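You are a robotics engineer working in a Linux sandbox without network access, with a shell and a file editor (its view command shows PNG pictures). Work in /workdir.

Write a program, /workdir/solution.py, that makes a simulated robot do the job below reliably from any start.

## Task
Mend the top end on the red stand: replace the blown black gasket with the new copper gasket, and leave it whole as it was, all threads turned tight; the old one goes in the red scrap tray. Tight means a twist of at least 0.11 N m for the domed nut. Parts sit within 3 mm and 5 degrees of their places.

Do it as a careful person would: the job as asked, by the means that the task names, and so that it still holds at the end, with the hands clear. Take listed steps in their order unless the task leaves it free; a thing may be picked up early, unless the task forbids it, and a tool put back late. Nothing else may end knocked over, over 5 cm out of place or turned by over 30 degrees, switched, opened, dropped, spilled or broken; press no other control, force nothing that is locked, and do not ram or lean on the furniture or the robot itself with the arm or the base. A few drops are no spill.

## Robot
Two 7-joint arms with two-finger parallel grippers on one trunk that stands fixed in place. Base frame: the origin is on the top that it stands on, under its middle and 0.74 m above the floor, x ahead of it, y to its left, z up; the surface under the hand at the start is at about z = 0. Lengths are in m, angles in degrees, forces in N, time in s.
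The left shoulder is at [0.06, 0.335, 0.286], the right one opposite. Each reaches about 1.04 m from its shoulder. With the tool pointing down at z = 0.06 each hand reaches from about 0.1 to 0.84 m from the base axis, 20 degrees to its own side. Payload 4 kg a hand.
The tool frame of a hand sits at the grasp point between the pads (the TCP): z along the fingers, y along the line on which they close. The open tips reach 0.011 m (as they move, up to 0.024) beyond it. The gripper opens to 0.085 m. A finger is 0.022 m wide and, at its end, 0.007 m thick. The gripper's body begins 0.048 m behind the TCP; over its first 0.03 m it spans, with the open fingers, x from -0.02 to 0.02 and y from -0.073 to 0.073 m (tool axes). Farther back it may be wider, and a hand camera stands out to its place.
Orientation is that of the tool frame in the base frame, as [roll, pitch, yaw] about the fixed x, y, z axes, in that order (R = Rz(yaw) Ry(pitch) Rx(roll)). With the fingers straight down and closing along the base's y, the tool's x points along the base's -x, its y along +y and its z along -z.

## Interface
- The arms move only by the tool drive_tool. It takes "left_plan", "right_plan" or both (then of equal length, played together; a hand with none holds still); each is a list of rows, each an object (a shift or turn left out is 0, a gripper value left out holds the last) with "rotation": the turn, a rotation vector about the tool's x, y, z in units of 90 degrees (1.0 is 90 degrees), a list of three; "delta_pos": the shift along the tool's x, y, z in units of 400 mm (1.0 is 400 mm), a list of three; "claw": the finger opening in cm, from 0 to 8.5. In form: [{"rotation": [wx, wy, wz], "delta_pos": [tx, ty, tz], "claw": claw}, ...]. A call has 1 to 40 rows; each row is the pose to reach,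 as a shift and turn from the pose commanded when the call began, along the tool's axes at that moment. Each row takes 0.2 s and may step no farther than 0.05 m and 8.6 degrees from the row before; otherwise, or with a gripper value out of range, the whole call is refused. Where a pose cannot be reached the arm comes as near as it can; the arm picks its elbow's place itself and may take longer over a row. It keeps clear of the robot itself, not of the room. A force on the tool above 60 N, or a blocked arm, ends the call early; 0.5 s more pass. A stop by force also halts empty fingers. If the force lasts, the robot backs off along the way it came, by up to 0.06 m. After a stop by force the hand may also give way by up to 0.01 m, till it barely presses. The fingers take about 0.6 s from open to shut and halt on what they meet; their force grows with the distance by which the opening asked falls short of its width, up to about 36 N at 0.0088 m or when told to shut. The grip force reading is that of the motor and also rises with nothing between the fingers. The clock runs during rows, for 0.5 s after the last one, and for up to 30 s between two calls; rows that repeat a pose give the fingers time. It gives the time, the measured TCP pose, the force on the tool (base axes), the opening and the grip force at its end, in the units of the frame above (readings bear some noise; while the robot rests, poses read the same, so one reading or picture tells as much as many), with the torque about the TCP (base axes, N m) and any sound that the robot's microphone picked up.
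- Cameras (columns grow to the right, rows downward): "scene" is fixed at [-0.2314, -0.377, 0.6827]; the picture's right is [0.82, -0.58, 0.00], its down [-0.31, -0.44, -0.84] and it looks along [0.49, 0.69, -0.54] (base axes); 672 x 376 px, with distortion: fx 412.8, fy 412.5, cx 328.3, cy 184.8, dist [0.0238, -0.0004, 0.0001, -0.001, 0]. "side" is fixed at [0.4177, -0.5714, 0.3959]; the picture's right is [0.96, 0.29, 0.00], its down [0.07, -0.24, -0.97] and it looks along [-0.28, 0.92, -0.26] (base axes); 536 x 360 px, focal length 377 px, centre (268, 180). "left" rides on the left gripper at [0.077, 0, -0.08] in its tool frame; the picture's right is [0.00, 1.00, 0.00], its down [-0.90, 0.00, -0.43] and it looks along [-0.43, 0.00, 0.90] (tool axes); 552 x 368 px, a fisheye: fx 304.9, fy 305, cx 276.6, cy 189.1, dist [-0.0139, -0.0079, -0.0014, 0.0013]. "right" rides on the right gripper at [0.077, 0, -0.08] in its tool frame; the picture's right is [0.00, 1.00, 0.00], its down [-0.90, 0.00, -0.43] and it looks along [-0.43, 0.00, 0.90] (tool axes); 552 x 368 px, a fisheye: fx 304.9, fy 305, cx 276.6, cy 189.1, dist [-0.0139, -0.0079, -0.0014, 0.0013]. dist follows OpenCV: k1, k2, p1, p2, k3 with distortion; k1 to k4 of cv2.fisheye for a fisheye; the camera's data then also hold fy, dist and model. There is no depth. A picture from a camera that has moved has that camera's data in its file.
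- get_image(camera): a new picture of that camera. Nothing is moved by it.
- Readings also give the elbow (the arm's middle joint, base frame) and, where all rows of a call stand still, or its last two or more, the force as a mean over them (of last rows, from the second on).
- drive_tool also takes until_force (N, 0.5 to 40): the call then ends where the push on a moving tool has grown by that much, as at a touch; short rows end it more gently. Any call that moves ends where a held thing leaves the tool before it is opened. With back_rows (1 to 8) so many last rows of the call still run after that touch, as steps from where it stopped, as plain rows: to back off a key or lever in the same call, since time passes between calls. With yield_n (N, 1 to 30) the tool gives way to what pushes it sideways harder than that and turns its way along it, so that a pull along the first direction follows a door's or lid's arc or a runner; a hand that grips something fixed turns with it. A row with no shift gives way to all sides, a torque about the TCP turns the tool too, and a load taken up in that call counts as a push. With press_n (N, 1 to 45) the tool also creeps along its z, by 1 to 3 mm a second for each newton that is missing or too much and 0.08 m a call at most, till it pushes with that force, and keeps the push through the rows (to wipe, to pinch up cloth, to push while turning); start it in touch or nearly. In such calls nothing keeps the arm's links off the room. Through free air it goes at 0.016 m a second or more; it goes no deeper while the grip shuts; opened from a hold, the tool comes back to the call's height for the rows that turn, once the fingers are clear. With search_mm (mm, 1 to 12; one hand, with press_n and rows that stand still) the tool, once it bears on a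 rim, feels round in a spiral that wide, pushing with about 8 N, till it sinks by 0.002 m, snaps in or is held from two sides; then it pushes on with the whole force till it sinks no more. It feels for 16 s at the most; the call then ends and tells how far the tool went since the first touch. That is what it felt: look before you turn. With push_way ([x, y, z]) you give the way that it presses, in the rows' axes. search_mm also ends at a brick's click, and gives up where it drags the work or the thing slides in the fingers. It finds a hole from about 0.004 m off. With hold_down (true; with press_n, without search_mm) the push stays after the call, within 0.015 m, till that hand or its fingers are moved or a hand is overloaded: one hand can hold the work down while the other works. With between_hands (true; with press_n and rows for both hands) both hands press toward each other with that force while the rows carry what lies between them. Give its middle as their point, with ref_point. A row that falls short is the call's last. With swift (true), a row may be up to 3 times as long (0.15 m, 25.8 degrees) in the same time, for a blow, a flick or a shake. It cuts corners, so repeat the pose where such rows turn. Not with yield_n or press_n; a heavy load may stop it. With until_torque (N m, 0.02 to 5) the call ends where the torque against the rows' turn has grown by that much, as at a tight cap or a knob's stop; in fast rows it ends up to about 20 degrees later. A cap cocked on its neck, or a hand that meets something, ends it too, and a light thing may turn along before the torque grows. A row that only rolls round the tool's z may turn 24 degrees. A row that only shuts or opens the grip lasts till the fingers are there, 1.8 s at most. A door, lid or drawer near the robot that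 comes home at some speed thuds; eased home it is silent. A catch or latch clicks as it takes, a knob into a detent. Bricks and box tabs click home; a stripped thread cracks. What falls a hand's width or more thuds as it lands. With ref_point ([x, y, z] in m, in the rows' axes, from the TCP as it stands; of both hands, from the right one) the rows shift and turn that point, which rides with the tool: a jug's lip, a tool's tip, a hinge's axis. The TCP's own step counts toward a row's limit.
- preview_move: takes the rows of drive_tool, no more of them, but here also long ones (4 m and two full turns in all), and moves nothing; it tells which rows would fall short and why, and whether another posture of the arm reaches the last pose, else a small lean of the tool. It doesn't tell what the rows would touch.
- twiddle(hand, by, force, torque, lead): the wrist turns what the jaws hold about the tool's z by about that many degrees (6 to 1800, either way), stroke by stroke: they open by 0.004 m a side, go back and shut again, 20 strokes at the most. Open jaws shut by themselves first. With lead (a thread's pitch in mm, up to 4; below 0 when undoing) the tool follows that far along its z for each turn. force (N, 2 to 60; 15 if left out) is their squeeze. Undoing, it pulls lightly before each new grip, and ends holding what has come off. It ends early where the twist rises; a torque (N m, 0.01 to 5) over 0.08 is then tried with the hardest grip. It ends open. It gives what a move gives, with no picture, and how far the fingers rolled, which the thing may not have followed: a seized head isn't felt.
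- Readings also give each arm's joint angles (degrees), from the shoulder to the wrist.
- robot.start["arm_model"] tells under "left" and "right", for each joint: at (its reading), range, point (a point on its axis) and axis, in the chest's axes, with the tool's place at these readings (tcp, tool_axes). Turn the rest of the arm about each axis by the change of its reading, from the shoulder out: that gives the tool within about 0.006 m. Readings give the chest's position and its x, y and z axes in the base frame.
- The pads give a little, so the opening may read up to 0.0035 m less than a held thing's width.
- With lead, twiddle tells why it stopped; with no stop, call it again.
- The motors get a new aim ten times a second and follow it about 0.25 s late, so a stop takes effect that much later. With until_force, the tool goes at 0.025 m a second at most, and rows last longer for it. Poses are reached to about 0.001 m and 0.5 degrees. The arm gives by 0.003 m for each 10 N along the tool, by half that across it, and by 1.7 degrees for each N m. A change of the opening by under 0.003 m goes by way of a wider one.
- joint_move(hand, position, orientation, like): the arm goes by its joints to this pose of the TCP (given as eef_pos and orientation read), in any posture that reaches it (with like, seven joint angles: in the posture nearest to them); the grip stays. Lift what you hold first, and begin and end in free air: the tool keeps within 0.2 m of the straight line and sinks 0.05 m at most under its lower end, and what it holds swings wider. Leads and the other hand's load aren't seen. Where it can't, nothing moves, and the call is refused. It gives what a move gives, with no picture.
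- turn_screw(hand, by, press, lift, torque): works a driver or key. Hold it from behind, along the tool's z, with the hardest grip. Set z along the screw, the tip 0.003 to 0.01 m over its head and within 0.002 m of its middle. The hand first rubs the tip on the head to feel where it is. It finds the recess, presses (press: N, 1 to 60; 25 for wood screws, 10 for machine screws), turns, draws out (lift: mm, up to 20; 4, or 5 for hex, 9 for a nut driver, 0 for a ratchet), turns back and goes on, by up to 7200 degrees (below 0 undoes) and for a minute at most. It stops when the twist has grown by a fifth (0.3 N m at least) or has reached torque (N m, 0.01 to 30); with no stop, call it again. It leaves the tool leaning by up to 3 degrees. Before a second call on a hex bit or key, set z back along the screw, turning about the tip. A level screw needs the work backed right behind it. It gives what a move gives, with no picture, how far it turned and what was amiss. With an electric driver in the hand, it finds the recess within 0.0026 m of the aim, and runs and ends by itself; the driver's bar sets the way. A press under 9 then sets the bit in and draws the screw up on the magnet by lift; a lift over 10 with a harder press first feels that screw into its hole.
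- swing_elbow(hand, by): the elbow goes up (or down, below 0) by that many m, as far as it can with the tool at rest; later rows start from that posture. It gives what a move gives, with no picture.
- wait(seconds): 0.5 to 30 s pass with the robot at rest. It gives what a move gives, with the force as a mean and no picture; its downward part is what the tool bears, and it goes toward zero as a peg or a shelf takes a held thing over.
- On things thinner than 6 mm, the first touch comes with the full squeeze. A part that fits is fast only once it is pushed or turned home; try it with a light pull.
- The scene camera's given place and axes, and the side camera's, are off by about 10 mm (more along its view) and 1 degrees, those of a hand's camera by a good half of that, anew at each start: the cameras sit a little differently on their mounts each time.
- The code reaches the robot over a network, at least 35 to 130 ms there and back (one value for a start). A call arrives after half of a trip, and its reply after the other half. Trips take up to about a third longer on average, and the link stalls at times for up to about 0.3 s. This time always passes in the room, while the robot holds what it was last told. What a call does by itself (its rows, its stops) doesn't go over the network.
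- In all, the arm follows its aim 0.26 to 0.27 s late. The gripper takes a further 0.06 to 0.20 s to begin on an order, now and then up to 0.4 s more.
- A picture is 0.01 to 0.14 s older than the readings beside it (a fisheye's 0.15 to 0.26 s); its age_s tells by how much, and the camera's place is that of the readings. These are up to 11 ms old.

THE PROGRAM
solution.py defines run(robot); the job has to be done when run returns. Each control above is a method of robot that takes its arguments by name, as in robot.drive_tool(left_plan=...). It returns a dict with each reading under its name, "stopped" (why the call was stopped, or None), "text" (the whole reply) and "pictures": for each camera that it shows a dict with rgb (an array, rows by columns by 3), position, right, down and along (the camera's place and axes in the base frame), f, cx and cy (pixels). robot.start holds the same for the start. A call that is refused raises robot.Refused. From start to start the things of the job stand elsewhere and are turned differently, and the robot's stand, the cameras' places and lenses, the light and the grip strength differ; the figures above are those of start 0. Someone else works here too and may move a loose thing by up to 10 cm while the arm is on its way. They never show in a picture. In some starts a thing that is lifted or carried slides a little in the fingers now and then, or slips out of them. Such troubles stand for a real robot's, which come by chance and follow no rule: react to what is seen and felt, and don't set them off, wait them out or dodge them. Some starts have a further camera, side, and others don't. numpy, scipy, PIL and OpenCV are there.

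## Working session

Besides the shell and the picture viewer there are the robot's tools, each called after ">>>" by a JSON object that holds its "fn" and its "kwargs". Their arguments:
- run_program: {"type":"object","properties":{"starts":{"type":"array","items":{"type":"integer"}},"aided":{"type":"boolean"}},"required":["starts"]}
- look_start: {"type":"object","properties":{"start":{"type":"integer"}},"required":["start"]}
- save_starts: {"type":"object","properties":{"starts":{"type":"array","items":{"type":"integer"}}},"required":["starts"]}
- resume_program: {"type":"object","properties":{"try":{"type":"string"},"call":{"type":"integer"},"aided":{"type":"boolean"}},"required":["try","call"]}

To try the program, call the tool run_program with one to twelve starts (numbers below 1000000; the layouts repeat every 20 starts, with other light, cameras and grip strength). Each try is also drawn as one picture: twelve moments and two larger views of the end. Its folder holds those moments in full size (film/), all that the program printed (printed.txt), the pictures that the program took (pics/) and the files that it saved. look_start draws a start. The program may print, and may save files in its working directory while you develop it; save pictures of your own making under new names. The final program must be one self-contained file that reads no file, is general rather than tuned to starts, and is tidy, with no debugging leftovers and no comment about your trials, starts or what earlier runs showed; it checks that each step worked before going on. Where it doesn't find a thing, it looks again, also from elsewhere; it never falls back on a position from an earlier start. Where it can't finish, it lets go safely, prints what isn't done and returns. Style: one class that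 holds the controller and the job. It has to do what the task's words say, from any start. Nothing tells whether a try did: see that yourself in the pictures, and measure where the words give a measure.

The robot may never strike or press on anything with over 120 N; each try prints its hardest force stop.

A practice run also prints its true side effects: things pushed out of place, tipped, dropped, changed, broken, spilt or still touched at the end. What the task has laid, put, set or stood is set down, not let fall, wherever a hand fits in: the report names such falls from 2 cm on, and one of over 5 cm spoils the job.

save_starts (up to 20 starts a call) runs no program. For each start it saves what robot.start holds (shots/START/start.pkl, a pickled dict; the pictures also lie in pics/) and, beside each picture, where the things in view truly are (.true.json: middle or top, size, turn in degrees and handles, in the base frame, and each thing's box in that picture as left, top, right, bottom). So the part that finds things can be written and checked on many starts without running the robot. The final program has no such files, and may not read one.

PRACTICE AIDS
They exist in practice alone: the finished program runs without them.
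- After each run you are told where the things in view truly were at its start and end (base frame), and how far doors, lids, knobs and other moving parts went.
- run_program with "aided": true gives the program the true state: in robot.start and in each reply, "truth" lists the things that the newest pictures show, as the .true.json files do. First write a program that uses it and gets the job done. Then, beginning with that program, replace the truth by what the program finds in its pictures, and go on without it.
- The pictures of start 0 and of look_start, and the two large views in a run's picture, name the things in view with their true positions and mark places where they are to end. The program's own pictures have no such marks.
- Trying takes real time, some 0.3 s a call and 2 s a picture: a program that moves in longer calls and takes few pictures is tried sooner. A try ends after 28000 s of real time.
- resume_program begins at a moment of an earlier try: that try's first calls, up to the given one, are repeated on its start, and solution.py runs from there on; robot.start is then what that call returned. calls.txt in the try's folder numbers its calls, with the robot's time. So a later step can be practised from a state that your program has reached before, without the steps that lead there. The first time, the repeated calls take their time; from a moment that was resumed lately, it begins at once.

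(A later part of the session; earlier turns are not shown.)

>>> {"fn": "run_program", "kwargs": {"starts": [126,130,134,146,150,154,164,165,168,170]}}

```text
start 126: the program ran to its end; ended at 1201 s after 520 calls; force stops 0; side effects: none; picture: runs/035_start126/film.png
truly, at the start (base frame, m): new copper gasket middle [0.318, 0.024, 0.021], turned -97.0 degrees; finned cylinder head middle [0.184, 0.159, 0.129], turned -90.0 degrees; camshaft middle [0.185, 0.165, 0.151], turned -90.0 degrees; rocker carrier middle [0.185, 0.155, 0.162], turned -90.0 degrees; domed nut middle [0.161, 0.184, 0.182], turned -90.0 degrees; domed nut middle [0.209, 0.184, 0.182], turned -90.0 degrees; domed nut middle [0.161, 0.126, 0.182], turned -90.0 degrees; domed nut middle [0.209, 0.126, 0.182], turned -90.0 degrees; blown black gasket middle [0.185, 0.145, 0.097], turned -90.0 degrees; scrap tray top [0.172, -0.035, 0.004], turned -90.0 degrees; top end leaflet middle [0.496, 0.204, 0.133], turned -94.0 degrees; wooden gasket rest middle [0.32, 0.04, 0.01], turned -97.0 degrees; red scrap tray middle [0.172, -0.035, 0.012], turned -90.0 degrees; ramp plate middle [0.35, -0.2, 0.007], turned -90.0 degrees; steel parts pan middle [0.315, 0.33, 0.008], turned -90.0 degrees; black starter ratchet middle [0.25, -0.2, 0.005], turned -90.0 degrees
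truly, at the end (base frame, m): new copper gasket middle [0.185, 0.144, 0.097], turned -90.0 degrees; finned cylinder head middle [0.185, 0.158, 0.129], turned -90.0 degrees; camshaft middle [0.186, 0.165, 0.151], turned -90.0 degrees; rocker carrier middle [0.184, 0.155, 0.162], turned -90.0 degrees; domed nut middle [0.161, 0.184, 0.182], turned 134.0 degrees; domed nut middle [0.209, 0.184, 0.182], turned 128.0 degrees; domed nut middle [0.161, 0.126, 0.182], turned 134.0 degrees; domed nut middle [0.209, 0.126, 0.182], turned 132.0 degrees; blown black gasket middle [0.174, -0.044, 0.005], turned 90.0 degrees; scrap tray top [0.172, -0.035, 0.004], turned -90.0 degrees; red scrap tray middle [0.172, -0.035, 0.012], turned -90.0 degrees; wooden gasket rest middle [0.32, 0.04, 0.01], turned -97.0 degrees; steel parts pan middle [0.315, 0.33, 0.008], turned -90.0 degrees; beige shorts middle [0.037, 0.661, 0.028], its own corners (two of the hem, then the upper outer ends) [[-0.037, 0.653, 0.001], [0.053, 0.754, 0.002], [0.003, 0.711, 0.023], [0.137, 0.7, 0.001]], the middle of its top edge [0.099, 0.715, 0.017], 20% lying open; top end leaflet middle [0.496, 0.204, 0.133], turned -94.0 degrees
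nut 1 is tight: 0.22 N m
nut 2 is tight: 0.28 N m
nut 3 is tight: 0.27 N m
nut 4 is tight: 0.24 N m
The top end is mended.

start 130: the program ran to its end; ended at 1182 s after 495 calls; force stops 0; side effects: none; picture: runs/035_start130/film.png
truly, at the start (base frame, m): new copper gasket middle [0.417, -0.104, 0.021], turned -93.0 degrees; finned cylinder head middle [0.284, 0.108, 0.129], turned -90.0 degrees; camshaft middle [0.285, 0.115, 0.151], turned -90.0 degrees; rocker carrier middle [0.285, 0.105, 0.162], turned -90.0 degrees; domed nut middle [0.261, 0.134, 0.182], turned -90.0 degrees; domed nut middle [0.309, 0.134, 0.182], turned -90.0 degrees; domed nut middle [0.261, 0.076, 0.182], turned -90.0 degrees; domed nut middle [0.309, 0.076, 0.182], turned -90.0 degrees; blown black gasket middle [0.285, 0.095, 0.097], turned -90.0 degrees; scrap tray top [0.267, -0.053, 0.004], turned -99.0 degrees; top end leaflet middle [0.591, 0.148, 0.133], turned -86.0 degrees; wooden gasket rest middle [0.417, -0.089, 0.01], turned -93.0 degrees
truly, at the end (base frame, m): new copper gasket middle [0.284, 0.095, 0.097], turned -91.0 degrees; finned cylinder head middle [0.284, 0.108, 0.129], turned -90.0 degrees; camshaft middle [0.284, 0.115, 0.151], turned -90.0 degrees; rocker carrier middle [0.284, 0.105, 0.162], turned -90.0 degrees; domed nut middle [0.261, 0.134, 0.182], turned 125.0 degrees; domed nut middle [0.309, 0.134, 0.182], turned 114.0 degrees; domed nut middle [0.261, 0.076, 0.182], turned 103.0 degrees; domed nut middle [0.309, 0.076, 0.182], turned 117.0 degrees; blown black gasket middle [0.269, -0.042, 0.005], turned -100.0 degrees; scrap tray top [0.267, -0.054, 0.004], turned -99.0 degrees; red scrap tray middle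 [0.267, -0.054, 0.012], turned -99.0 degrees; steel parts pan middle [0.415, 0.28, 0.008], turned -90.0 degrees; wooden gasket rest middle [0.417, -0.089, 0.01], turned -93.0 degrees; top end leaflet middle [0.591, 0.148, 0.133], turned -86.0 degrees; beige shorts middle [0.138, 0.611, 0.028], its own corners (two of the hem, then the upper outer ends) [[0.063, 0.603, 0.001], [0.153, 0.704, 0.002], [0.103, 0.661, 0.023], [0.237, 0.65, 0.001]], the middle of its top edge [0.199, 0.665, 0.017], 20% lying open
nut 1 is tight: 0.25 N m
nut 2 is tight: 0.21 N m
nut 3 is tight: 0.24 N m
nut 4 is tight: 0.25 N m
The top end is mended.

start 134: the program ran to its end; ended at 1207 s after 527 calls; force stops 0; side effects: none; picture: runs/035_start134/film.png
truly, at the start (base frame, m): new copper gasket middle [0.317, 0.023, 0.021], turned -90.0 degrees; finned cylinder head middle [0.184, 0.109, 0.129], turned -90.0 degrees; camshaft middle [0.185, 0.115, 0.151], turned -90.0 degrees; rocker carrier middle [0.185, 0.105, 0.162], turned -90.0 degrees; domed nut middle [0.161, 0.134, 0.182], turned -90.0 degrees; domed nut middle [0.209, 0.134, 0.182], turned -90.0 degrees; domed nut middle [0.161, 0.076, 0.182], turned -90.0 degrees; domed nut middle [0.209, 0.076, 0.182], turned -90.0 degrees; blown black gasket middle [0.185, 0.095, 0.097], turned -90.0 degrees; scrap tray top [0.172, -0.085, 0.004], turned -90.0 degrees; top end leaflet middle [0.518, 0.086, 0.133], turned -90.0 degrees; wooden gasket rest middle [0.317, 0.038, 0.01], turned -90.0 degrees
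truly, at the end (base frame, m): new copper gasket middle [0.184, 0.095, 0.097], turned -90.0 degrees; finned cylinder head middle [0.185, 0.109, 0.129], turned -90.0 degrees; camshaft middle [0.186, 0.115, 0.151], turned -90.0 degrees; rocker carrier middle [0.184, 0.105, 0.162], turned -90.0 degrees; domed nut middle [0.161, 0.134, 0.182], turned 138.0 degrees; domed nut middle [0.209, 0.134, 0.182], turned 113.0 degrees; domed nut middle [0.161, 0.076, 0.182], turned 119.0 degrees; domed nut middle [0.209, 0.076, 0.182], turned 128.0 degrees; blown black gasket middle [0.174, -0.091, 0.005], turned 90.0 degrees; scrap tray top [0.172, -0.085, 0.004], turned -90.0 degrees; wooden gasket rest middle [0.317, 0.038, 0.01], turned -90.0 degrees; red scrap tray middle [0.172, -0.085, 0.012], turned -90.0 degrees; steel parts pan middle [0.315, 0.28, 0.008], turned -90.0 degrees; beige shorts middle [0.037, 0.611, 0.028], its own corners (two of the hem, then the upper outer ends) [[-0.037, 0.603, 0.001], [0.053, 0.704, 0.002], [0.003, 0.661, 0.023], [0.137, 0.65, 0.001]], the middle of its top edge [0.099, 0.665, 0.017], 20% lying open; top end leaflet middle [0.518, 0.086, 0.133], turned -90.0 degrees
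nut 1 is tight: 0.23 N m
nut 2 is tight: 0.23 N m
nut 3 is tight: 0.21 N m
nut 4 is tight: 0.28 N m
The top end is mended.

start 146: the program ran to its end; ended at 1936 s after 982 calls; force stops 1, the hardest at 70 N; side effects: none; picture: runs/035_start146/film.png
truly, at the start (base frame, m): new copper gasket middle [0.318, 0.024, 0.021], turned -97.0 degrees; finned cylinder head middle [0.184, 0.158, 0.129], turned -90.0 degrees; camshaft middle [0.185, 0.165, 0.151], turned -90.0 degrees; rocker carrier middle [0.185, 0.155, 0.162], turned -90.0 degrees; domed nut middle [0.161, 0.184, 0.182], turned -90.0 degrees; domed nut middle [0.209, 0.184, 0.182], turned -90.0 degrees; domed nut middle [0.161, 0.126, 0.182], turned -90.0 degrees; domed nut middle [0.209, 0.126, 0.182], turned -90.0 degrees; blown black gasket middle [0.185, 0.145, 0.097], turned -90.0 degrees; scrap tray top [0.172, -0.035, 0.004], turned -90.0 degrees; top end leaflet middle [0.496, 0.204, 0.133], turned -94.0 degrees; wooden gasket rest middle [0.32, 0.04, 0.01], turned -97.0 degrees
truly, at the end (base frame, m): new copper gasket middle [0.186, 0.145, 0.097], turned -90.0 degrees; finned cylinder head middle [0.177, 0.133, 0.213], turned 61.0 degrees; camshaft middle [0.173, 0.131, 0.236], turned 61.0 degrees; rocker carrier middle [0.341, 0.205, 0.025], turned -94.0 degrees; domed nut middle [0.353, -0.103, 0.009], turned 45.0 degrees; domed nut middle [0.293, 0.239, 0.009], turned -150.0 degrees; domed nut middle [0.281, -0.105, 0.009], turned 30.0 degrees; domed nut middle [0.393, -0.057, 0.009], turned -90.0 degrees; blown black gasket middle [0.173, -0.043, 0.005], turned 90.0 degrees; scrap tray top [0.172, -0.035, 0.004], turned -90.0 degrees; beige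 shorts middle [0.038, 0.661, 0.028], its own corners (two of the hem, then the upper outer ends) [[-0.037, 0.653, 0.001], [0.053, 0.754, 0.002], [0.003, 0.711, 0.023], [0.137, 0.7, 0.001]], the middle of its top edge [0.099, 0.715, 0.017], 20% lying open; wooden gasket rest middle [0.32, 0.04, 0.01], turned -97.0 degrees; top end leaflet middle [0.496, 0.204, 0.133], turned -94.0 degrees; ramp plate middle [0.35, -0.2, 0.007], turned -90.0 degrees
The head has slipped out of the fingers.
The head has slipped out of the fingers.
Could not put the head back: the head does not go onto its seat.
Could not put the head back: the head does not go onto its seat.
Could not put the head back: stopped in row 3 (right hand): the force on the tool passed its limit at 70 N (the readings are from after the stop); the commanded pose is now the measured one.
Stopped. Not done: put the head back, screw on the nuts, check that the nuts are tight, inspect the work.

start 150: the program ran to its end; ended at 1278 s after 581 calls; force stops 0; side effects: none; picture: runs/035_start150/film.png
truly, at the start (base frame, m): new copper gasket middle [0.417, -0.104, 0.021], turned -93.0 degrees; finned cylinder head middle [0.284, 0.108, 0.129], turned -90.0 degrees; camshaft middle [0.285, 0.115, 0.151], turned -90.0 degrees; rocker carrier middle [0.285, 0.105, 0.162], turned -90.0 degrees; domed nut middle [0.261, 0.134, 0.182], turned -90.0 degrees; domed nut middle [0.309, 0.134, 0.182], turned -90.0 degrees; domed nut middle [0.261, 0.076, 0.182], turned -90.0 degrees; domed nut middle [0.309, 0.076, 0.182], turned -90.0 degrees; blown black gasket middle [0.285, 0.095, 0.097], turned -90.0 degrees; scrap tray top [0.267, -0.053, 0.004], turned -99.0 degrees; steel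 parts pan middle [0.415, 0.28, 0.008], turned -90.0 degrees; top end leaflet middle [0.591, 0.148, 0.133], turned -86.0 degrees; wooden gasket rest middle [0.417, -0.089, 0.01], turned -93.0 degrees; red scrap tray middle [0.267, -0.053, 0.012], turned -99.0 degrees
truly, at the end (base frame, m): new copper gasket middle [0.285, 0.094, 0.097], turned -90.0 degrees; finned cylinder head middle [0.284, 0.109, 0.129], turned -90.0 degrees; camshaft middle [0.285, 0.115, 0.151], turned -90.0 degrees; rocker carrier middle [0.284, 0.105, 0.162], turned -90.0 degrees; domed nut middle [0.261, 0.134, 0.182], turned 124.0 degrees; domed nut middle [0.309, 0.134, 0.182], turned 117.0 degrees; domed nut middle [0.261, 0.076, 0.182], turned 120.0 degrees; domed nut middle [0.309, 0.076, 0.182], turned 117.0 degrees; blown black gasket middle [0.267, -0.044, 0.005], turned -99.0 degrees; scrap tray top [0.267, -0.053, 0.004], turned -99.0 degrees; red scrap tray middle [0.267, -0.053, 0.012], turned -99.0 degrees; steel parts pan middle [0.415, 0.28, 0.008], turned -90.0 degrees; wooden gasket rest middle [0.417, -0.089, 0.01], turned -93.0 degrees; top end leaflet middle [0.591, 0.148, 0.133], turned -86.0 degrees; beige shorts middle [0.138, 0.611, 0.028], its own corners (two of the hem, then the upper outer ends) [[0.063, 0.603, 0.001], [0.153, 0.704, 0.002], [0.103, 0.661, 0.023], [0.237, 0.65, 0.001]], the middle of its top edge [0.199, 0.665, 0.017], 20% lying open
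nut 1 is not where it should be: looking for it.
nut 1 is tight: 0.23 N m
nut 2 is tight: 0.23 N m
nut 3 is tight: 0.26 N m
nut 4 is tight: 0.23 N m
The top end is mended.

start 154: the program ran to its end; ended at 1230 s after 522 calls; force stops 0; side effects: none; picture: runs/035_start154/film.png
truly, at the start (base frame, m): new copper gasket middle [0.317, 0.023, 0.021], turned -90.0 degrees; finned cylinder head middle [0.184, 0.109, 0.129], turned -90.0 degrees; camshaft middle [0.185, 0.115, 0.151], turned -90.0 degrees; rocker carrier middle [0.185, 0.105, 0.162], turned -90.0 degrees; domed nut middle [0.161, 0.134, 0.182], turned -90.0 degrees; domed nut middle [0.209, 0.134, 0.182], turned -90.0 degrees; domed nut middle [0.161, 0.076, 0.182], turned -90.0 degrees; domed nut middle [0.209, 0.076, 0.182], turned -90.0 degrees; blown black gasket middle [0.185, 0.095, 0.097], turned -90.0 degrees; scrap tray top [0.172, -0.085, 0.004], turned -90.0 degrees; top end leaflet middle [0.518, 0.086, 0.133], turned -90.0 degrees; wooden gasket rest middle [0.317, 0.038, 0.01], turned -90.0 degrees; red scrap tray middle [0.172, -0.085, 0.012], turned -90.0 degrees; ramp plate middle [0.35, -0.25, 0.007], turned -90.0 degrees; steel parts pan middle [0.315, 0.28, 0.008], turned -90.0 degrees; black starter ratchet middle [0.25, -0.25, 0.005], turned -90.0 degrees
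truly, at the end (base frame, m): new copper gasket middle [0.185, 0.095, 0.097], turned -89.0 degrees; finned cylinder head middle [0.183, 0.109, 0.129], turned -90.0 degrees; camshaft middle [0.184, 0.115, 0.151], turned -90.0 degrees; rocker carrier middle [0.185, 0.106, 0.162], turned -90.0 degrees; domed nut middle [0.161, 0.134, 0.182], turned 132.0 degrees; domed nut middle [0.209, 0.134, 0.182], turned 126.0 degrees; domed nut middle [0.161, 0.076, 0.182], turned 115.0 degrees; domed nut middle [0.209, 0.076, 0.182], turned 127.0 degrees; blown black gasket middle [0.172, -0.094, 0.005], turned 90.0 degrees; scrap tray top [0.172, -0.085, 0.004], turned -90.0 degrees; wooden gasket rest middle [0.317, 0.038, 0.01], turned -90.0 degrees; red scrap tray middle [0.172, -0.085, 0.012], turned -90.0 degrees; steel parts pan middle [0.315, 0.28, 0.008], turned -90.0 degrees; beige shorts middle [0.037, 0.611, 0.028], its own corners (two of the hem, then the upper outer ends) [[-0.037, 0.603, 0.001], [0.053, 0.704, 0.002], [0.003, 0.661, 0.023], [0.137, 0.65, 0.001]], the middle of its top edge [0.099, 0.665, 0.017], 20% lying open; top end leaflet middle [0.518, 0.086, 0.133], turned -90.0 degrees
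nut 1 is tight: 0.24 N m
nut 2 is tight: 0.26 N m
nut 3 is tight: 0.31 N m
nut 4 is tight: 0.26 N m
The top end is mended.

start 164: the program ran to its end; ended at 1272 s after 597 calls; force stops 0; side effects: none; picture: runs/035_start164/film.png
truly, at the start (base frame, m): new copper gasket middle [0.313, -0.055, 0.021], turned -88.0 degrees; finned cylinder head middle [0.184, 0.108, 0.129], turned -90.0 degrees; camshaft middle [0.185, 0.115, 0.151], turned -90.0 degrees; rocker carrier middle [0.185, 0.105, 0.162], turned -90.0 degrees; domed nut middle [0.161, 0.134, 0.182], turned -90.0 degrees; domed nut middle [0.209, 0.134, 0.182], turned -90.0 degrees; domed nut middle [0.161, 0.076, 0.182], turned -90.0 degrees; domed nut middle [0.209, 0.076, 0.182], turned -90.0 degrees; blown black gasket middle [0.185, 0.095, 0.097], turned -90.0 degrees; scrap tray top [0.172, -0.085, 0.004], turned -90.0 degrees; top end leaflet middle [0.501, 0.054, 0.133], turned -85.0 degrees; steel parts pan middle [0.315, 0.28, 0.008], turned -90.0 degrees; folded grey shorts middle [0.342, 0.611, 0.024], turned 1.0 degrees; wooden gasket rest middle [0.313, -0.039, 0.01], turned -88.0 degrees; folded grey shorts middle [0.356, 0.604, 0.008], turned -1.0 degrees
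truly, at the end (base frame, m): new copper gasket middle [0.185, 0.095, 0.097], turned -90.0 degrees; finned cylinder head middle [0.183, 0.108, 0.129], turned -90.0 degrees; camshaft middle [0.184, 0.115, 0.151], turned -90.0 degrees; rocker carrier middle [0.184, 0.105, 0.162], turned -90.0 degrees; domed nut middle [0.161, 0.134, 0.182], turned 121.0 degrees; domed nut middle [0.209, 0.134, 0.182], turned 132.0 degrees; domed nut middle [0.161, 0.076, 0.182], turned 136.0 degrees; domed nut middle [0.209, 0.076, 0.182], turned 130.0 degrees; blown black gasket middle [0.172, -0.09, 0.005], turned 89.0 degrees; scrap tray top [0.172, -0.085, 0.004], turned -90.0 degrees; red scrap tray middle [0.172, -0.085, 0.012], turned -90.0 degrees; wooden gasket rest middle [0.313, -0.039, 0.01], turned -88.0 degrees; steel parts pan middle [0.315, 0.28, 0.008], turned -90.0 degrees; beige shorts middle [0.038, 0.611, 0.028], its own corners (two of the hem, then the upper outer ends) [[-0.037, 0.603, 0.001], [0.053, 0.704, 0.002], [0.003, 0.661, 0.023], [0.137, 0.65, 0.001]], the middle of its top edge [0.099, 0.665, 0.017], 20% lying open; top end leaflet middle [0.501, 0.054, 0.133], turned -85.0 degrees
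The new gasket has slipped out of the fingers.
nut 1 is not where it should be: looking for it.
nut 1 is tight: 0.23 N m
nut 2 is tight: 0.26 N m
nut 3 is tight: 0.22 N m
nut 4 is tight: 0.21 N m
The top end is mended.

start 165: the program ran to its end; ended at 1182 s after 498 calls; force stops 0; side effects: none; picture: runs/035_start165/film.png
truly, at the start (base frame, m): new copper gasket middle [0.326, 0.077, 0.021], turned -89.0 degrees; finned cylinder head middle [0.184, 0.209, 0.129], turned -90.0 degrees; camshaft middle [0.185, 0.215, 0.151], turned -90.0 degrees; rocker carrier middle [0.185, 0.205, 0.162], turned -90.0 degrees; domed nut middle [0.161, 0.234, 0.182], turned -90.0 degrees; domed nut middle [0.209, 0.234, 0.182], turned -90.0 degrees; domed nut middle [0.161, 0.176, 0.182], turned -90.0 degrees; domed nut middle [0.209, 0.176, 0.182], turned -90.0 degrees; blown black gasket middle [0.185, 0.195, 0.097], turned -90.0 degrees; scrap tray top [0.172, 0.015, 0.004], turned -90.0 degrees; top end leaflet middle [0.513, 0.25, 0.133], turned -86.0 degrees; wooden gasket rest middle [0.325, 0.092, 0.01], turned -89.0 degrees; steel parts pan middle [0.315, 0.38, 0.008], turned -90.0 degrees; folded grey shorts middle [0.342, 0.712, 0.024], turned 1.0 degrees; folded grey shorts middle [0.356, 0.705, 0.008], turned -1.0 degrees; ramp plate middle [0.35, -0.15, 0.007], turned -90.0 degrees
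truly, at the end (base frame, m): new copper gasket middle [0.185, 0.195, 0.097], turned -90.0 degrees; finned cylinder head middle [0.184, 0.208, 0.129], turned -90.0 degrees; camshaft middle [0.185, 0.215, 0.151], turned -90.0 degrees; rocker carrier middle [0.184, 0.205, 0.162], turned -90.0 degrees; domed nut middle [0.161, 0.234, 0.182], turned -94.0 degrees; domed nut middle [0.209, 0.234, 0.182], turned 139.0 degrees; domed nut middle [0.161, 0.176, 0.182], turned 142.0 degrees; domed nut middle [0.209, 0.176, 0.182], turned 137.0 degrees; blown black gasket middle [0.17, 0.024, 0.005], turned -90.0 degrees; scrap tray top [0.172, 0.015, 0.004], turned -90.0 degrees; red scrap tray middle [0.172, 0.015, 0.012], turned -90.0 degrees; wooden gasket rest middle [0.325, 0.092, 0.01], turned -89.0 degrees; steel parts pan middle [0.315, 0.38, 0.008], turned -90.0 degrees; beige shorts middle [0.037, 0.711, 0.028], its own corners (two of the hem, then the upper outer ends) [[-0.037, 0.703, 0.001], [0.053, 0.804, 0.002], [0.003, 0.761, 0.023], [0.137, 0.75, 0.001]], the middle of its top edge [0.099, 0.765, 0.017], 20% lying open; top end leaflet middle [0.513, 0.25, 0.133], turned -86.0 degrees
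nut 1 is tight: 0.17 N m
nut 2 is tight: 0.20 N m
nut 3 is tight: 0.19 N m
nut 4 is tight: 0.20 N m
The top end is mended.

start 168: the program ran to its end; ended at 1407 s after 649 calls; force stops 0; side effects: none; picture: runs/035_start168/film.png
truly, at the start (base frame, m): new copper gasket middle [0.315, 0.127, 0.021], turned -95.0 degrees; finned cylinder head middle [0.184, 0.259, 0.129], turned -90.0 degrees; camshaft middle [0.185, 0.265, 0.151], turned -90.0 degrees; rocker carrier middle [0.185, 0.255, 0.162], turned -90.0 degrees; domed nut middle [0.161, 0.284, 0.182], turned -90.0 degrees; domed nut middle [0.209, 0.284, 0.182], turned -90.0 degrees; domed nut middle [0.161, 0.226, 0.182], turned -90.0 degrees; domed nut middle [0.209, 0.226, 0.182], turned -90.0 degrees; blown black gasket middle [0.185, 0.245, 0.097], turned -90.0 degrees; scrap tray top [0.172, 0.065, 0.004], turned -90.0 degrees; top end leaflet middle [0.498, 0.257, 0.133], turned -89.0 degrees
truly, at the end (base frame, m): new copper gasket middle [0.185, 0.245, 0.097], turned -90.0 degrees; finned cylinder head middle [0.184, 0.259, 0.129], turned -90.0 degrees; camshaft middle [0.185, 0.265, 0.151], turned -90.0 degrees; rocker carrier middle [0.184, 0.255, 0.162], turned -90.0 degrees; domed nut middle [0.161, 0.284, 0.182], turned -111.0 degrees; domed nut middle [0.209, 0.284, 0.182], turned 127.0 degrees; domed nut middle [0.161, 0.226, 0.182], turned -91.0 degrees; domed nut middle [0.209, 0.226, 0.182], turned 141.0 degrees; blown black gasket middle [0.172, 0.075, 0.005], turned -91.0 degrees; scrap tray top [0.172, 0.065, 0.004], turned -90.0 degrees; wooden gasket rest middle [0.317, 0.142, 0.01], turned -95.0 degrees; top end leaflet middle [0.498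, 0.257, 0.133], turned -89.0 degrees; steel parts pan middle [0.315, 0.43, 0.008], turned -90.0 degrees; red scrap tray middle [0.172, 0.065, 0.012], turned -90.0 degrees; beige shorts middle [0.037, 0.761, 0.028], its own corners (two of the hem, then the upper outer ends) [[-0.037, 0.753, 0.001], [0.053, 0.854, 0.002], [0.003, 0.811, 0.023], [0.137, 0.8, 0.001]], the middle of its top edge [0.099, 0.815, 0.017], 20% lying open
nut 1 is tight: 0.17 N m
nut 2 is tight: 0.17 N m
nut 3 is tight: 0.15 N m
nut 4 is tight: 0.17 N m
The top end is mended.

start 170: the program ran to its end; ended at 1252 s after 554 calls; force stops 0; side effects: none; picture: runs/035_start170/film.png
truly, at the start (base frame, m): new copper gasket middle [0.417, -0.104, 0.021], turned -93.0 degrees; finned cylinder head middle [0.284, 0.109, 0.129], turned -90.0 degrees; camshaft middle [0.285, 0.115, 0.151], turned -90.0 degrees; rocker carrier middle [0.285, 0.105, 0.162], turned -90.0 degrees; domed nut middle [0.261, 0.134, 0.182], turned -90.0 degrees; domed nut middle [0.309, 0.134, 0.182], turned -90.0 degrees; domed nut middle [0.261, 0.076, 0.182], turned -90.0 degrees; domed nut middle [0.309, 0.076, 0.182], turned -90.0 degrees; blown black gasket middle [0.285, 0.095, 0.097], turned -90.0 degrees; scrap tray top [0.267, -0.053, 0.004], turned -99.0 degrees; wooden gasket rest middle [0.417, -0.089, 0.01], turned -93.0 degrees; red scrap tray middle [0.267, -0.053, 0.012], turned -99.0 degrees; long steel sleeve middle [0.275, -0.255, 0.02], turned -90.0 degrees; black starter ratchet middle [0.35, -0.25, 0.005], turned -90.0 degrees; ramp plate middle [0.45, -0.25, 0.007], turned -90.0 degrees; top end leaflet middle [0.591, 0.149, 0.133], turned -86.0 degrees
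truly, at the end (base frame, m): new copper gasket middle [0.286, 0.094, 0.097], turned -90.0 degrees; finned cylinder head middle [0.284, 0.108, 0.129], turned -90.0 degrees; camshaft middle [0.285, 0.114, 0.151], turned -90.0 degrees; rocker carrier middle [0.285, 0.105, 0.162], turned -91.0 degrees; domed nut middle [0.261, 0.134, 0.182], turned 134.0 degrees; domed nut middle [0.309, 0.134, 0.182], turned 126.0 degrees; domed nut middle [0.261, 0.076, 0.182], turned 129.0 degrees; domed nut middle [0.309, 0.076, 0.182], turned 123.0 degrees; blown black gasket middle [0.267, -0.044, 0.005], turned -98.0 degrees; scrap tray top [0.267, -0.053, 0.004], turned -98.0 degrees; red scrap tray middle [0.267, -0.053, 0.012], turned -98.0 degrees; steel parts pan middle [0.415, 0.28, 0.008], turned -90.0 degrees; top end leaflet middle [0.591, 0.149, 0.133], turned -86.0 degrees; wooden gasket rest middle [0.417, -0.089, 0.01], turned -93.0 degrees; beige shorts middle [0.137, 0.611, 0.028], its own corners (two of the hem, then the upper outer ends) [[0.063, 0.603, 0.001], [0.153, 0.704, 0.002], [0.103, 0.661, 0.023], [0.237, 0.65, 0.001]], the middle of its top edge [0.199, 0.665, 0.017], 20% lying open
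The head has slipped out of the fingers.
nut 1 is tight: 0.14 N m
nut 2 is tight: 0.17 N m
nut 3 is tight: 0.14 N m
nut 4 is tight: 0.17 N m
The top end is mended.
```

```bash
cd /workdir; f=runs/035_start146/log.txt; n=$(grep -n "left the tool" $f | head -1 | cut -d: -f1); sed -n "$((n-22)),$((n+60))p" $f | sed -E 's/ J\[.*//' | cut -c1-250
```

```text
#234 623.9 feel<lower_onto_studs n28 [186.4,85.0,114.9] h90.8 F[-0.6,0.3,1.2] M[0.0,-0.02,0.01] o21.5 g32.9 {'until_force': 3.0} STOP stopped in row 27 (right hand): the force on the tool changed by as much as was asked; the commanded pose now  
   PIC 24 lower_onto_studs.see_held
  = see_held() -> True [185.3,155.1,97.1]/[0.0,0.4,0.4] rel [62.9,-0.1,35.6]/[164.7,-0.3,90.5]
#236 625.3 grip<release n2 [186.4,85.0,114.8] h90.8 F[0.0,-0.1,0.1] M[0.04,0.0,0.01] o35.5 g0.1   
  = lower_onto_studs([184.6,154.9,96.0]/[0.0,0.0,0.1] 0.021 3) -> True 
#240 627.9 travel<approach n7 [187.0,85.3,220.1] h90.8 F[0.3,0.4,-0.3] M[0.02,0.01,0.0] o35.5 g0.1   
#241 628.9 settle<travel n1 [185.9,86.5,219.6] h90.3 F[-0.9,-0.8,0.8] M[-0.03,0.03,0.01] o35.5 g0.2   
#242 629.7 settle<travel n1 [186.0,86.4,219.6] h90.3 F[-0.1,-1.2,-0.4] M[0.02,0.04,0.0] o35.5 g0.1   
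   PIC 25 put_on_new_gasket.approach
  = spot(new gasket [185.3,155.1,97.1] 0.030) -> [185.5,154.6,96.4]/[0.0,0.0,0.4] 
  = approach(new gasket) -> ([185.5,154.6,96.4]/[0.0,0.0,0.4] ([186.0,85.1,114.3] 90.437 15)) 
#248 634.6 travel<approach n17 [338.3,162.2,144.5] h90.0 F[-0.3,0.0,0.8] M[0.0,0.01,-0.01] o78.2 g0.1   
   PIC 26 put_on_head.approach
  = spot(head [338.4,160.7,0.2] 0.030) -> [338.7,160.5,-0.3]/[0.0,0.0,0.1] 
  = approach(head) -> ([338.7,160.5,-0.3]/[0.0,0.0,0.1] ([338.7,162.5,59.2] 90.103 0)) 
#251 635.8 take<put_on_head n1 [338.3,162.2,144.6] h90.0 F[-0.2,0.5,0.3] M[-0.01,0.0,-0.02] o78.2 g0.0   
#252 641.1 feel<take n23 [338.1,162.0,59.0] h90.0 F[-1.1,0.4,-0.4] M[-0.03,0.03,0.02] o78.2 g0.1 {'until_force': 8.5}  
#253 642.5 grip<take n2 [338.2,161.8,59.3] h89.9 F[1.0,1.4,0.7] M[-0.02,-0.29,-0.09] o65.0 g33.1   
#254 643.9 feel<take n4 [338.5,161.9,72.0] h89.9 F[-0.2,-0.5,-9.3] M[0.0,-0.01,0.0] o65.0 g32.8 {'until_force': 25}  
   PIC 27 take.see_held
  = see_held() -> True [337.9,160.4,12.1]/[-0.1,0.0,0.1] rel [-1.7,-0.4,59.9]/[179.7,0.2,89.8]
  = take(head [338.7,160.5,-0.3]/[0.0,0.0,0.1] ([338.7,162.5,59.2] 90.103 0)) -> True 
#258 646.8 travel<lower_onto_studs n23 [338.5,162.4,238.9] h90.0 F[-0.2,0.2,1.3] M[-0.01,-0.02,0.01] o0.1 g25.8  STOP stopped in row 10 (right hand): the held thing left the tool; the commanded pose is now the measured one 
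  = lower_onto_studs([185.3,154.2,97.0]/[0.0,0.0,0.2] 0.065 8) -> False 
#259 648.2 put_on_head<attempt n4 [337.8,161.6,258.3] h90.0 F[0.2,-0.3,0.1] M[0.0,0.0,0.0] o0.1 g25.6   
#260 649.7 grip<release n2 [337.5,162.1,258.6] h89.9 F[-0.4,0.3,0.5] M[-0.03,-0.03,0.04] o26.0 g0.1   
#261 651.3 put_down<park_head n5 [338.3,161.2,307.8] h89.9 F[0.1,0.0,0.5] M[0.02,0.06,-0.01] o26.0 g0.0   
  = put_down() -> None 
#265 653.3 travel<approach n5 [337.0,161.1,341.9] h89.9 F[0.3,-0.3,-0.7] M[0.01,-0.02,-0.03] o78.4 g0.1   
#266 654.1 settle<travel n1 [336.8,161.0,342.8] h90.4 F[0.4,-0.7,-1.3] M[-0.03,-0.02,-0.01] o78.4 g0.1   
#267 655.0 settle<travel n1 [336.8,162.7,342.7] h90.4 F[0.2,-0.6,-0.9] M[-0.03,0.0,-0.01] o78.4 g0.1   
   PIC 28 put_on_head.approach
  = spot(head [337.3,160.1,198.4] 0.030) -> [343.7,150.6,0.7]/[0.0,0.0,3.5] 
#272 659.0 travel<approach n14 [344.2,154.0,145.0] h93.7 F[-0.7,0.2,-0.4] M[0.01,0.02,-0.03] o78.4 g0.0   
#273 659.9 settle<travel n1 [344.4,153.5,145.5] h93.1 F[-0.2,0.1,-0.2] M[-0.07,0.02,-0.02] o78.4 g0.0   
#274 660.7 settle<travel n1 [342.0,152.2,144.8] h93.4 F[-0.4,0.4,-0.3] M[0.0,0.01,-0.02] o78.4 g0.0   
   PIC 29 put_on_head.approach
  = spot(head [343.7,150.6,0.7] 0.030) -> [343.2,151.9,1.8]/[0.0,0.0,3.2] 
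  = approach(head) -> ([343.2,151.9,1.8]/[0.0,0.0,3.2] ([343.1,153.9,61.3] 93.225 0)) 
#277 661.9 take<put_on_head n1 [342.9,153.3,145.5] h93.4 F[-0.2,0.6,-0.1] M[0.0,0.0,0.01] o78.4 g0.1   
#278 667.0 feel<take n22 [342.4,153.5,61.3] h93.4 F[0.5,0.4,0.6] M[0.0,-0.01,-0.03] o78.4 g0.0 {'until_force': 8.5}  
#279 668.7 grip<take n2 [342.0,153.7,61.4] h93.5 F[0.3,-0.4,1.3] M[0.09,0.36,0.06] o65.1 g33.3   
#280 670.2 feel<take n4 [342.0,152.9,72.7] h93.4 F[-0.9,-0.4,-10.7] M[-0.07,-0.02,-0.02] o65.1 g32.6 {'until_force': 25}  
   PIC 30 take.see_held
  = see_held() -> True [343.0,150.7,12.4]/[-0.3,0.1,3.4] rel [-1.8,0.9,60.3]/[-179.9,-0.0,90.0]
  = take(head [343.2,151.9,1.8]/[0.0,0.0,3.2] ([343.1,153.9,61.3] 93.225 0)) -> True 
#284 672.8 travel<lower_onto_studs n23 [343.7,153.3,211.2] h93.5 F[0.2,0.6,2.2] M[0.01,-0.01,-0.01] o0.0 g26.6  STOP stopped in row 9 (right hand): the held thing left the tool; the commanded pose is now the measured one 
  = lower_onto_studs([185.3,154.2,97.0]/[0.0,0.0,0.2] 0.065 8) -> False 
#285 674.8 put_on_head<attempt n7 [343.3,152.6,256.9] h93.5 F[0.5,0.3,-0.2] M[0.02,0.01,0.0] o0.0 g26.4   
#286 676.4 grip<release n2 [343.4,152.7,256.8] h93.5 F[-0.1,-1.3,0.0] M[0.01,0.02,0.01] o26.0 g0.1   
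#287 678.0 put_down<park_head n5 [343.3,152.0,307.3] h93.5 F[0.0,0.4,-0.6] M[-0.01,-0.01,0.0] o26.0 g0.1   
  = put_down() -> None 
#291 680.0 travel<approach n5 [344.1,152.3,340.2] h93.5 F[-0.6,0.3,-1.0] M[0.01,0.01,-0.01] o78.3 g0.0   
#292 680.8 settle<travel n1 [344.0,152.0,340.7] h93.5 F[0.6,-0.2,0.5] M[-0.02,-0.03,-0.01] o78.3 g0.1   
#293 681.7 settle<travel n1 [345.0,153.5,340.5] h93.5 F[-0.2,0.0,0.0] M[0.01,0.0,-0.03] o78.3 g0.1   
   PIC 31 put_on_head.approach
  = spot(head [344.2,150.9,196.6] 0.030) -> [331.3,154.0,-1.2]/[0.0,0.0,9.8] 
#298 685.8 travel<approach n14 [331.8,156.0,143.5] h99.5 F[-0.6,-0.1,-0.3] M[-0.02,0.01,0.03] o78.3 g0.1   
#299 686.6 settle<travel n1 [331.8,156.1,143.6] h100.1 F[0.0,-0.5,0.1] M[0.0,0.04,0.02] o78.3 g0.1   
#300 687.5 settle<travel n1 [330.4,156.3,142.2] h100.1 F[0.9,0.0,-0.8] M[-0.01,-0.07,0.03] o78.3 g0.0   
   PIC 32 put_on_head.approach
  = spot(head [331.3,154.0,-1.2] 0.030) -> [330.9,154.8,0.4]/[0.0,0.0,9.8] 
  = approach(head) -> ([330.9,154.8,0.4]/[0.0,0.0,9.8] ([330.6,156.8,59.9] 99.799 0)) 
#303 688.8 take<put_on_head n1 [330.5,156.3,142.3] h100.0 F[0.8,-0.3,0.4] M[0.02,0.01,-0.02] o78.3 g0.0   
#304 689.7 settle<take n1 [330.8,157.2,143.8] h99.5 F[-0.1,0.2,0.1] M[-0.04,0.01,0.02] o78.3 g0.0   
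#305 690.5 settle<take n1 [330.7,156.5,143.1] h100.1 F[1.2,0.5,0.1] M[-0.01,-0.02,0.0] o78.3 g0.0   
#306 695.6 feel<take n22 [330.3,157.1,58.8] h100.0 F[1.1,-0.1,0.1] M[0.01,-0.01,-0.02] o78.3 g1.1 {'until_force': 8.5}  
#307 697.0 grip<take n2 [331.4,157.5,61.4] h99.9 F[2.6,1.0,0.1] M[0.04,0.17,-0.01] o65.5 g32.4   
#308 698.6 feel<take n4 [329.2,156.9,71.7] h99.9 F[-0.2,-0.6,-10.3] M[0.0,-0.02,-0.02] o65.5 g32.5 {'until_force': 25}  
   PIC 33 take.see_held
  = see_held() -> True [328.1,154.2,11.1]/[0.2,0.4,9.5] rel [-2.4,-1.6,60.6]/[-179.7,-0.4,90.4]
  = take(head [330.9,154.8,0.4]/[0.0,0.0,9.8] ([330.6,156.8,59.9] 99.799 0)) -> True 
#312 705.6 travel<lower_onto_studs n22 [186.5,156.3,260.3] h90.9 F[-0.6,-0.5,-10.2] M[0.02,-0.01,-0.01] o65.5 g32.5   
#313 706.4 settle<travel n1 [186.6,156.6,261.3] h90.9 F[0.3,-0.1,-10.4] M[0.04,-0.01,-0.01] o65.5 g32.5   
   PIC 34 lower_onto_studs.see_held
  = see_held() -> True [184.8,153.6,201.1]/[-0.1,0.5,0.5] rel [-2.5,-1.8,60.2]/[-179.7,-0.5,90.4]
#315 709.1 lower_onto_studs<put_on_head n2 [186.0,157.7,258.6] h90.4 F[0.4,0.4,-10.5] M[0.01,0.02,0.05] o65.5 g32.1   
#316 709.9 settle<lower_onto_studs n1 [187.0,157.1,258.6] h90.4 F[-0.1,0.2,-9.6] M[-0.04,-0.01,-0.01] o65.5 g32.5   
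#317 711.8 feel<lower_onto_studs n28 [187.7,156.7,243.2] h90.9 F[0.0,-0.1,-7.9] M[0.04,0.01,0.01] o65.5 g32.2 {'until_force': 8.0} STOP stopped in row 6 (right hand): the force on the tool changed by as much as was asked; the commanded pose now l 
   PIC 35 lower_onto_studs.see_held
  = see_held() -> True [186.0,154.3,183.0]/[0.1,0.4,0.5] rel [-2.0,-1.9,60.3]/[-179.5,-0.5,90.4]
#319 714.5 lower_onto_studs<put_on_head n2 [187.7,156.6,245.7] h90.9 F[0.8,0.3,-11.0] M[0.0,-0.01,-0.02] o65.5 g32.2   
#320 715.8 feel<lower_onto_studs n24 [187.2,156.8,243.2] h90.9 F[0.3,0.7,-8.6] M[0.02,-0.04,-0.04] o65.5 g32.0 {'until_force': 8.5} STOP stopped in row 4 (right hand): the force on the tool changed by as much as was asked; the commanded pose now l 
```

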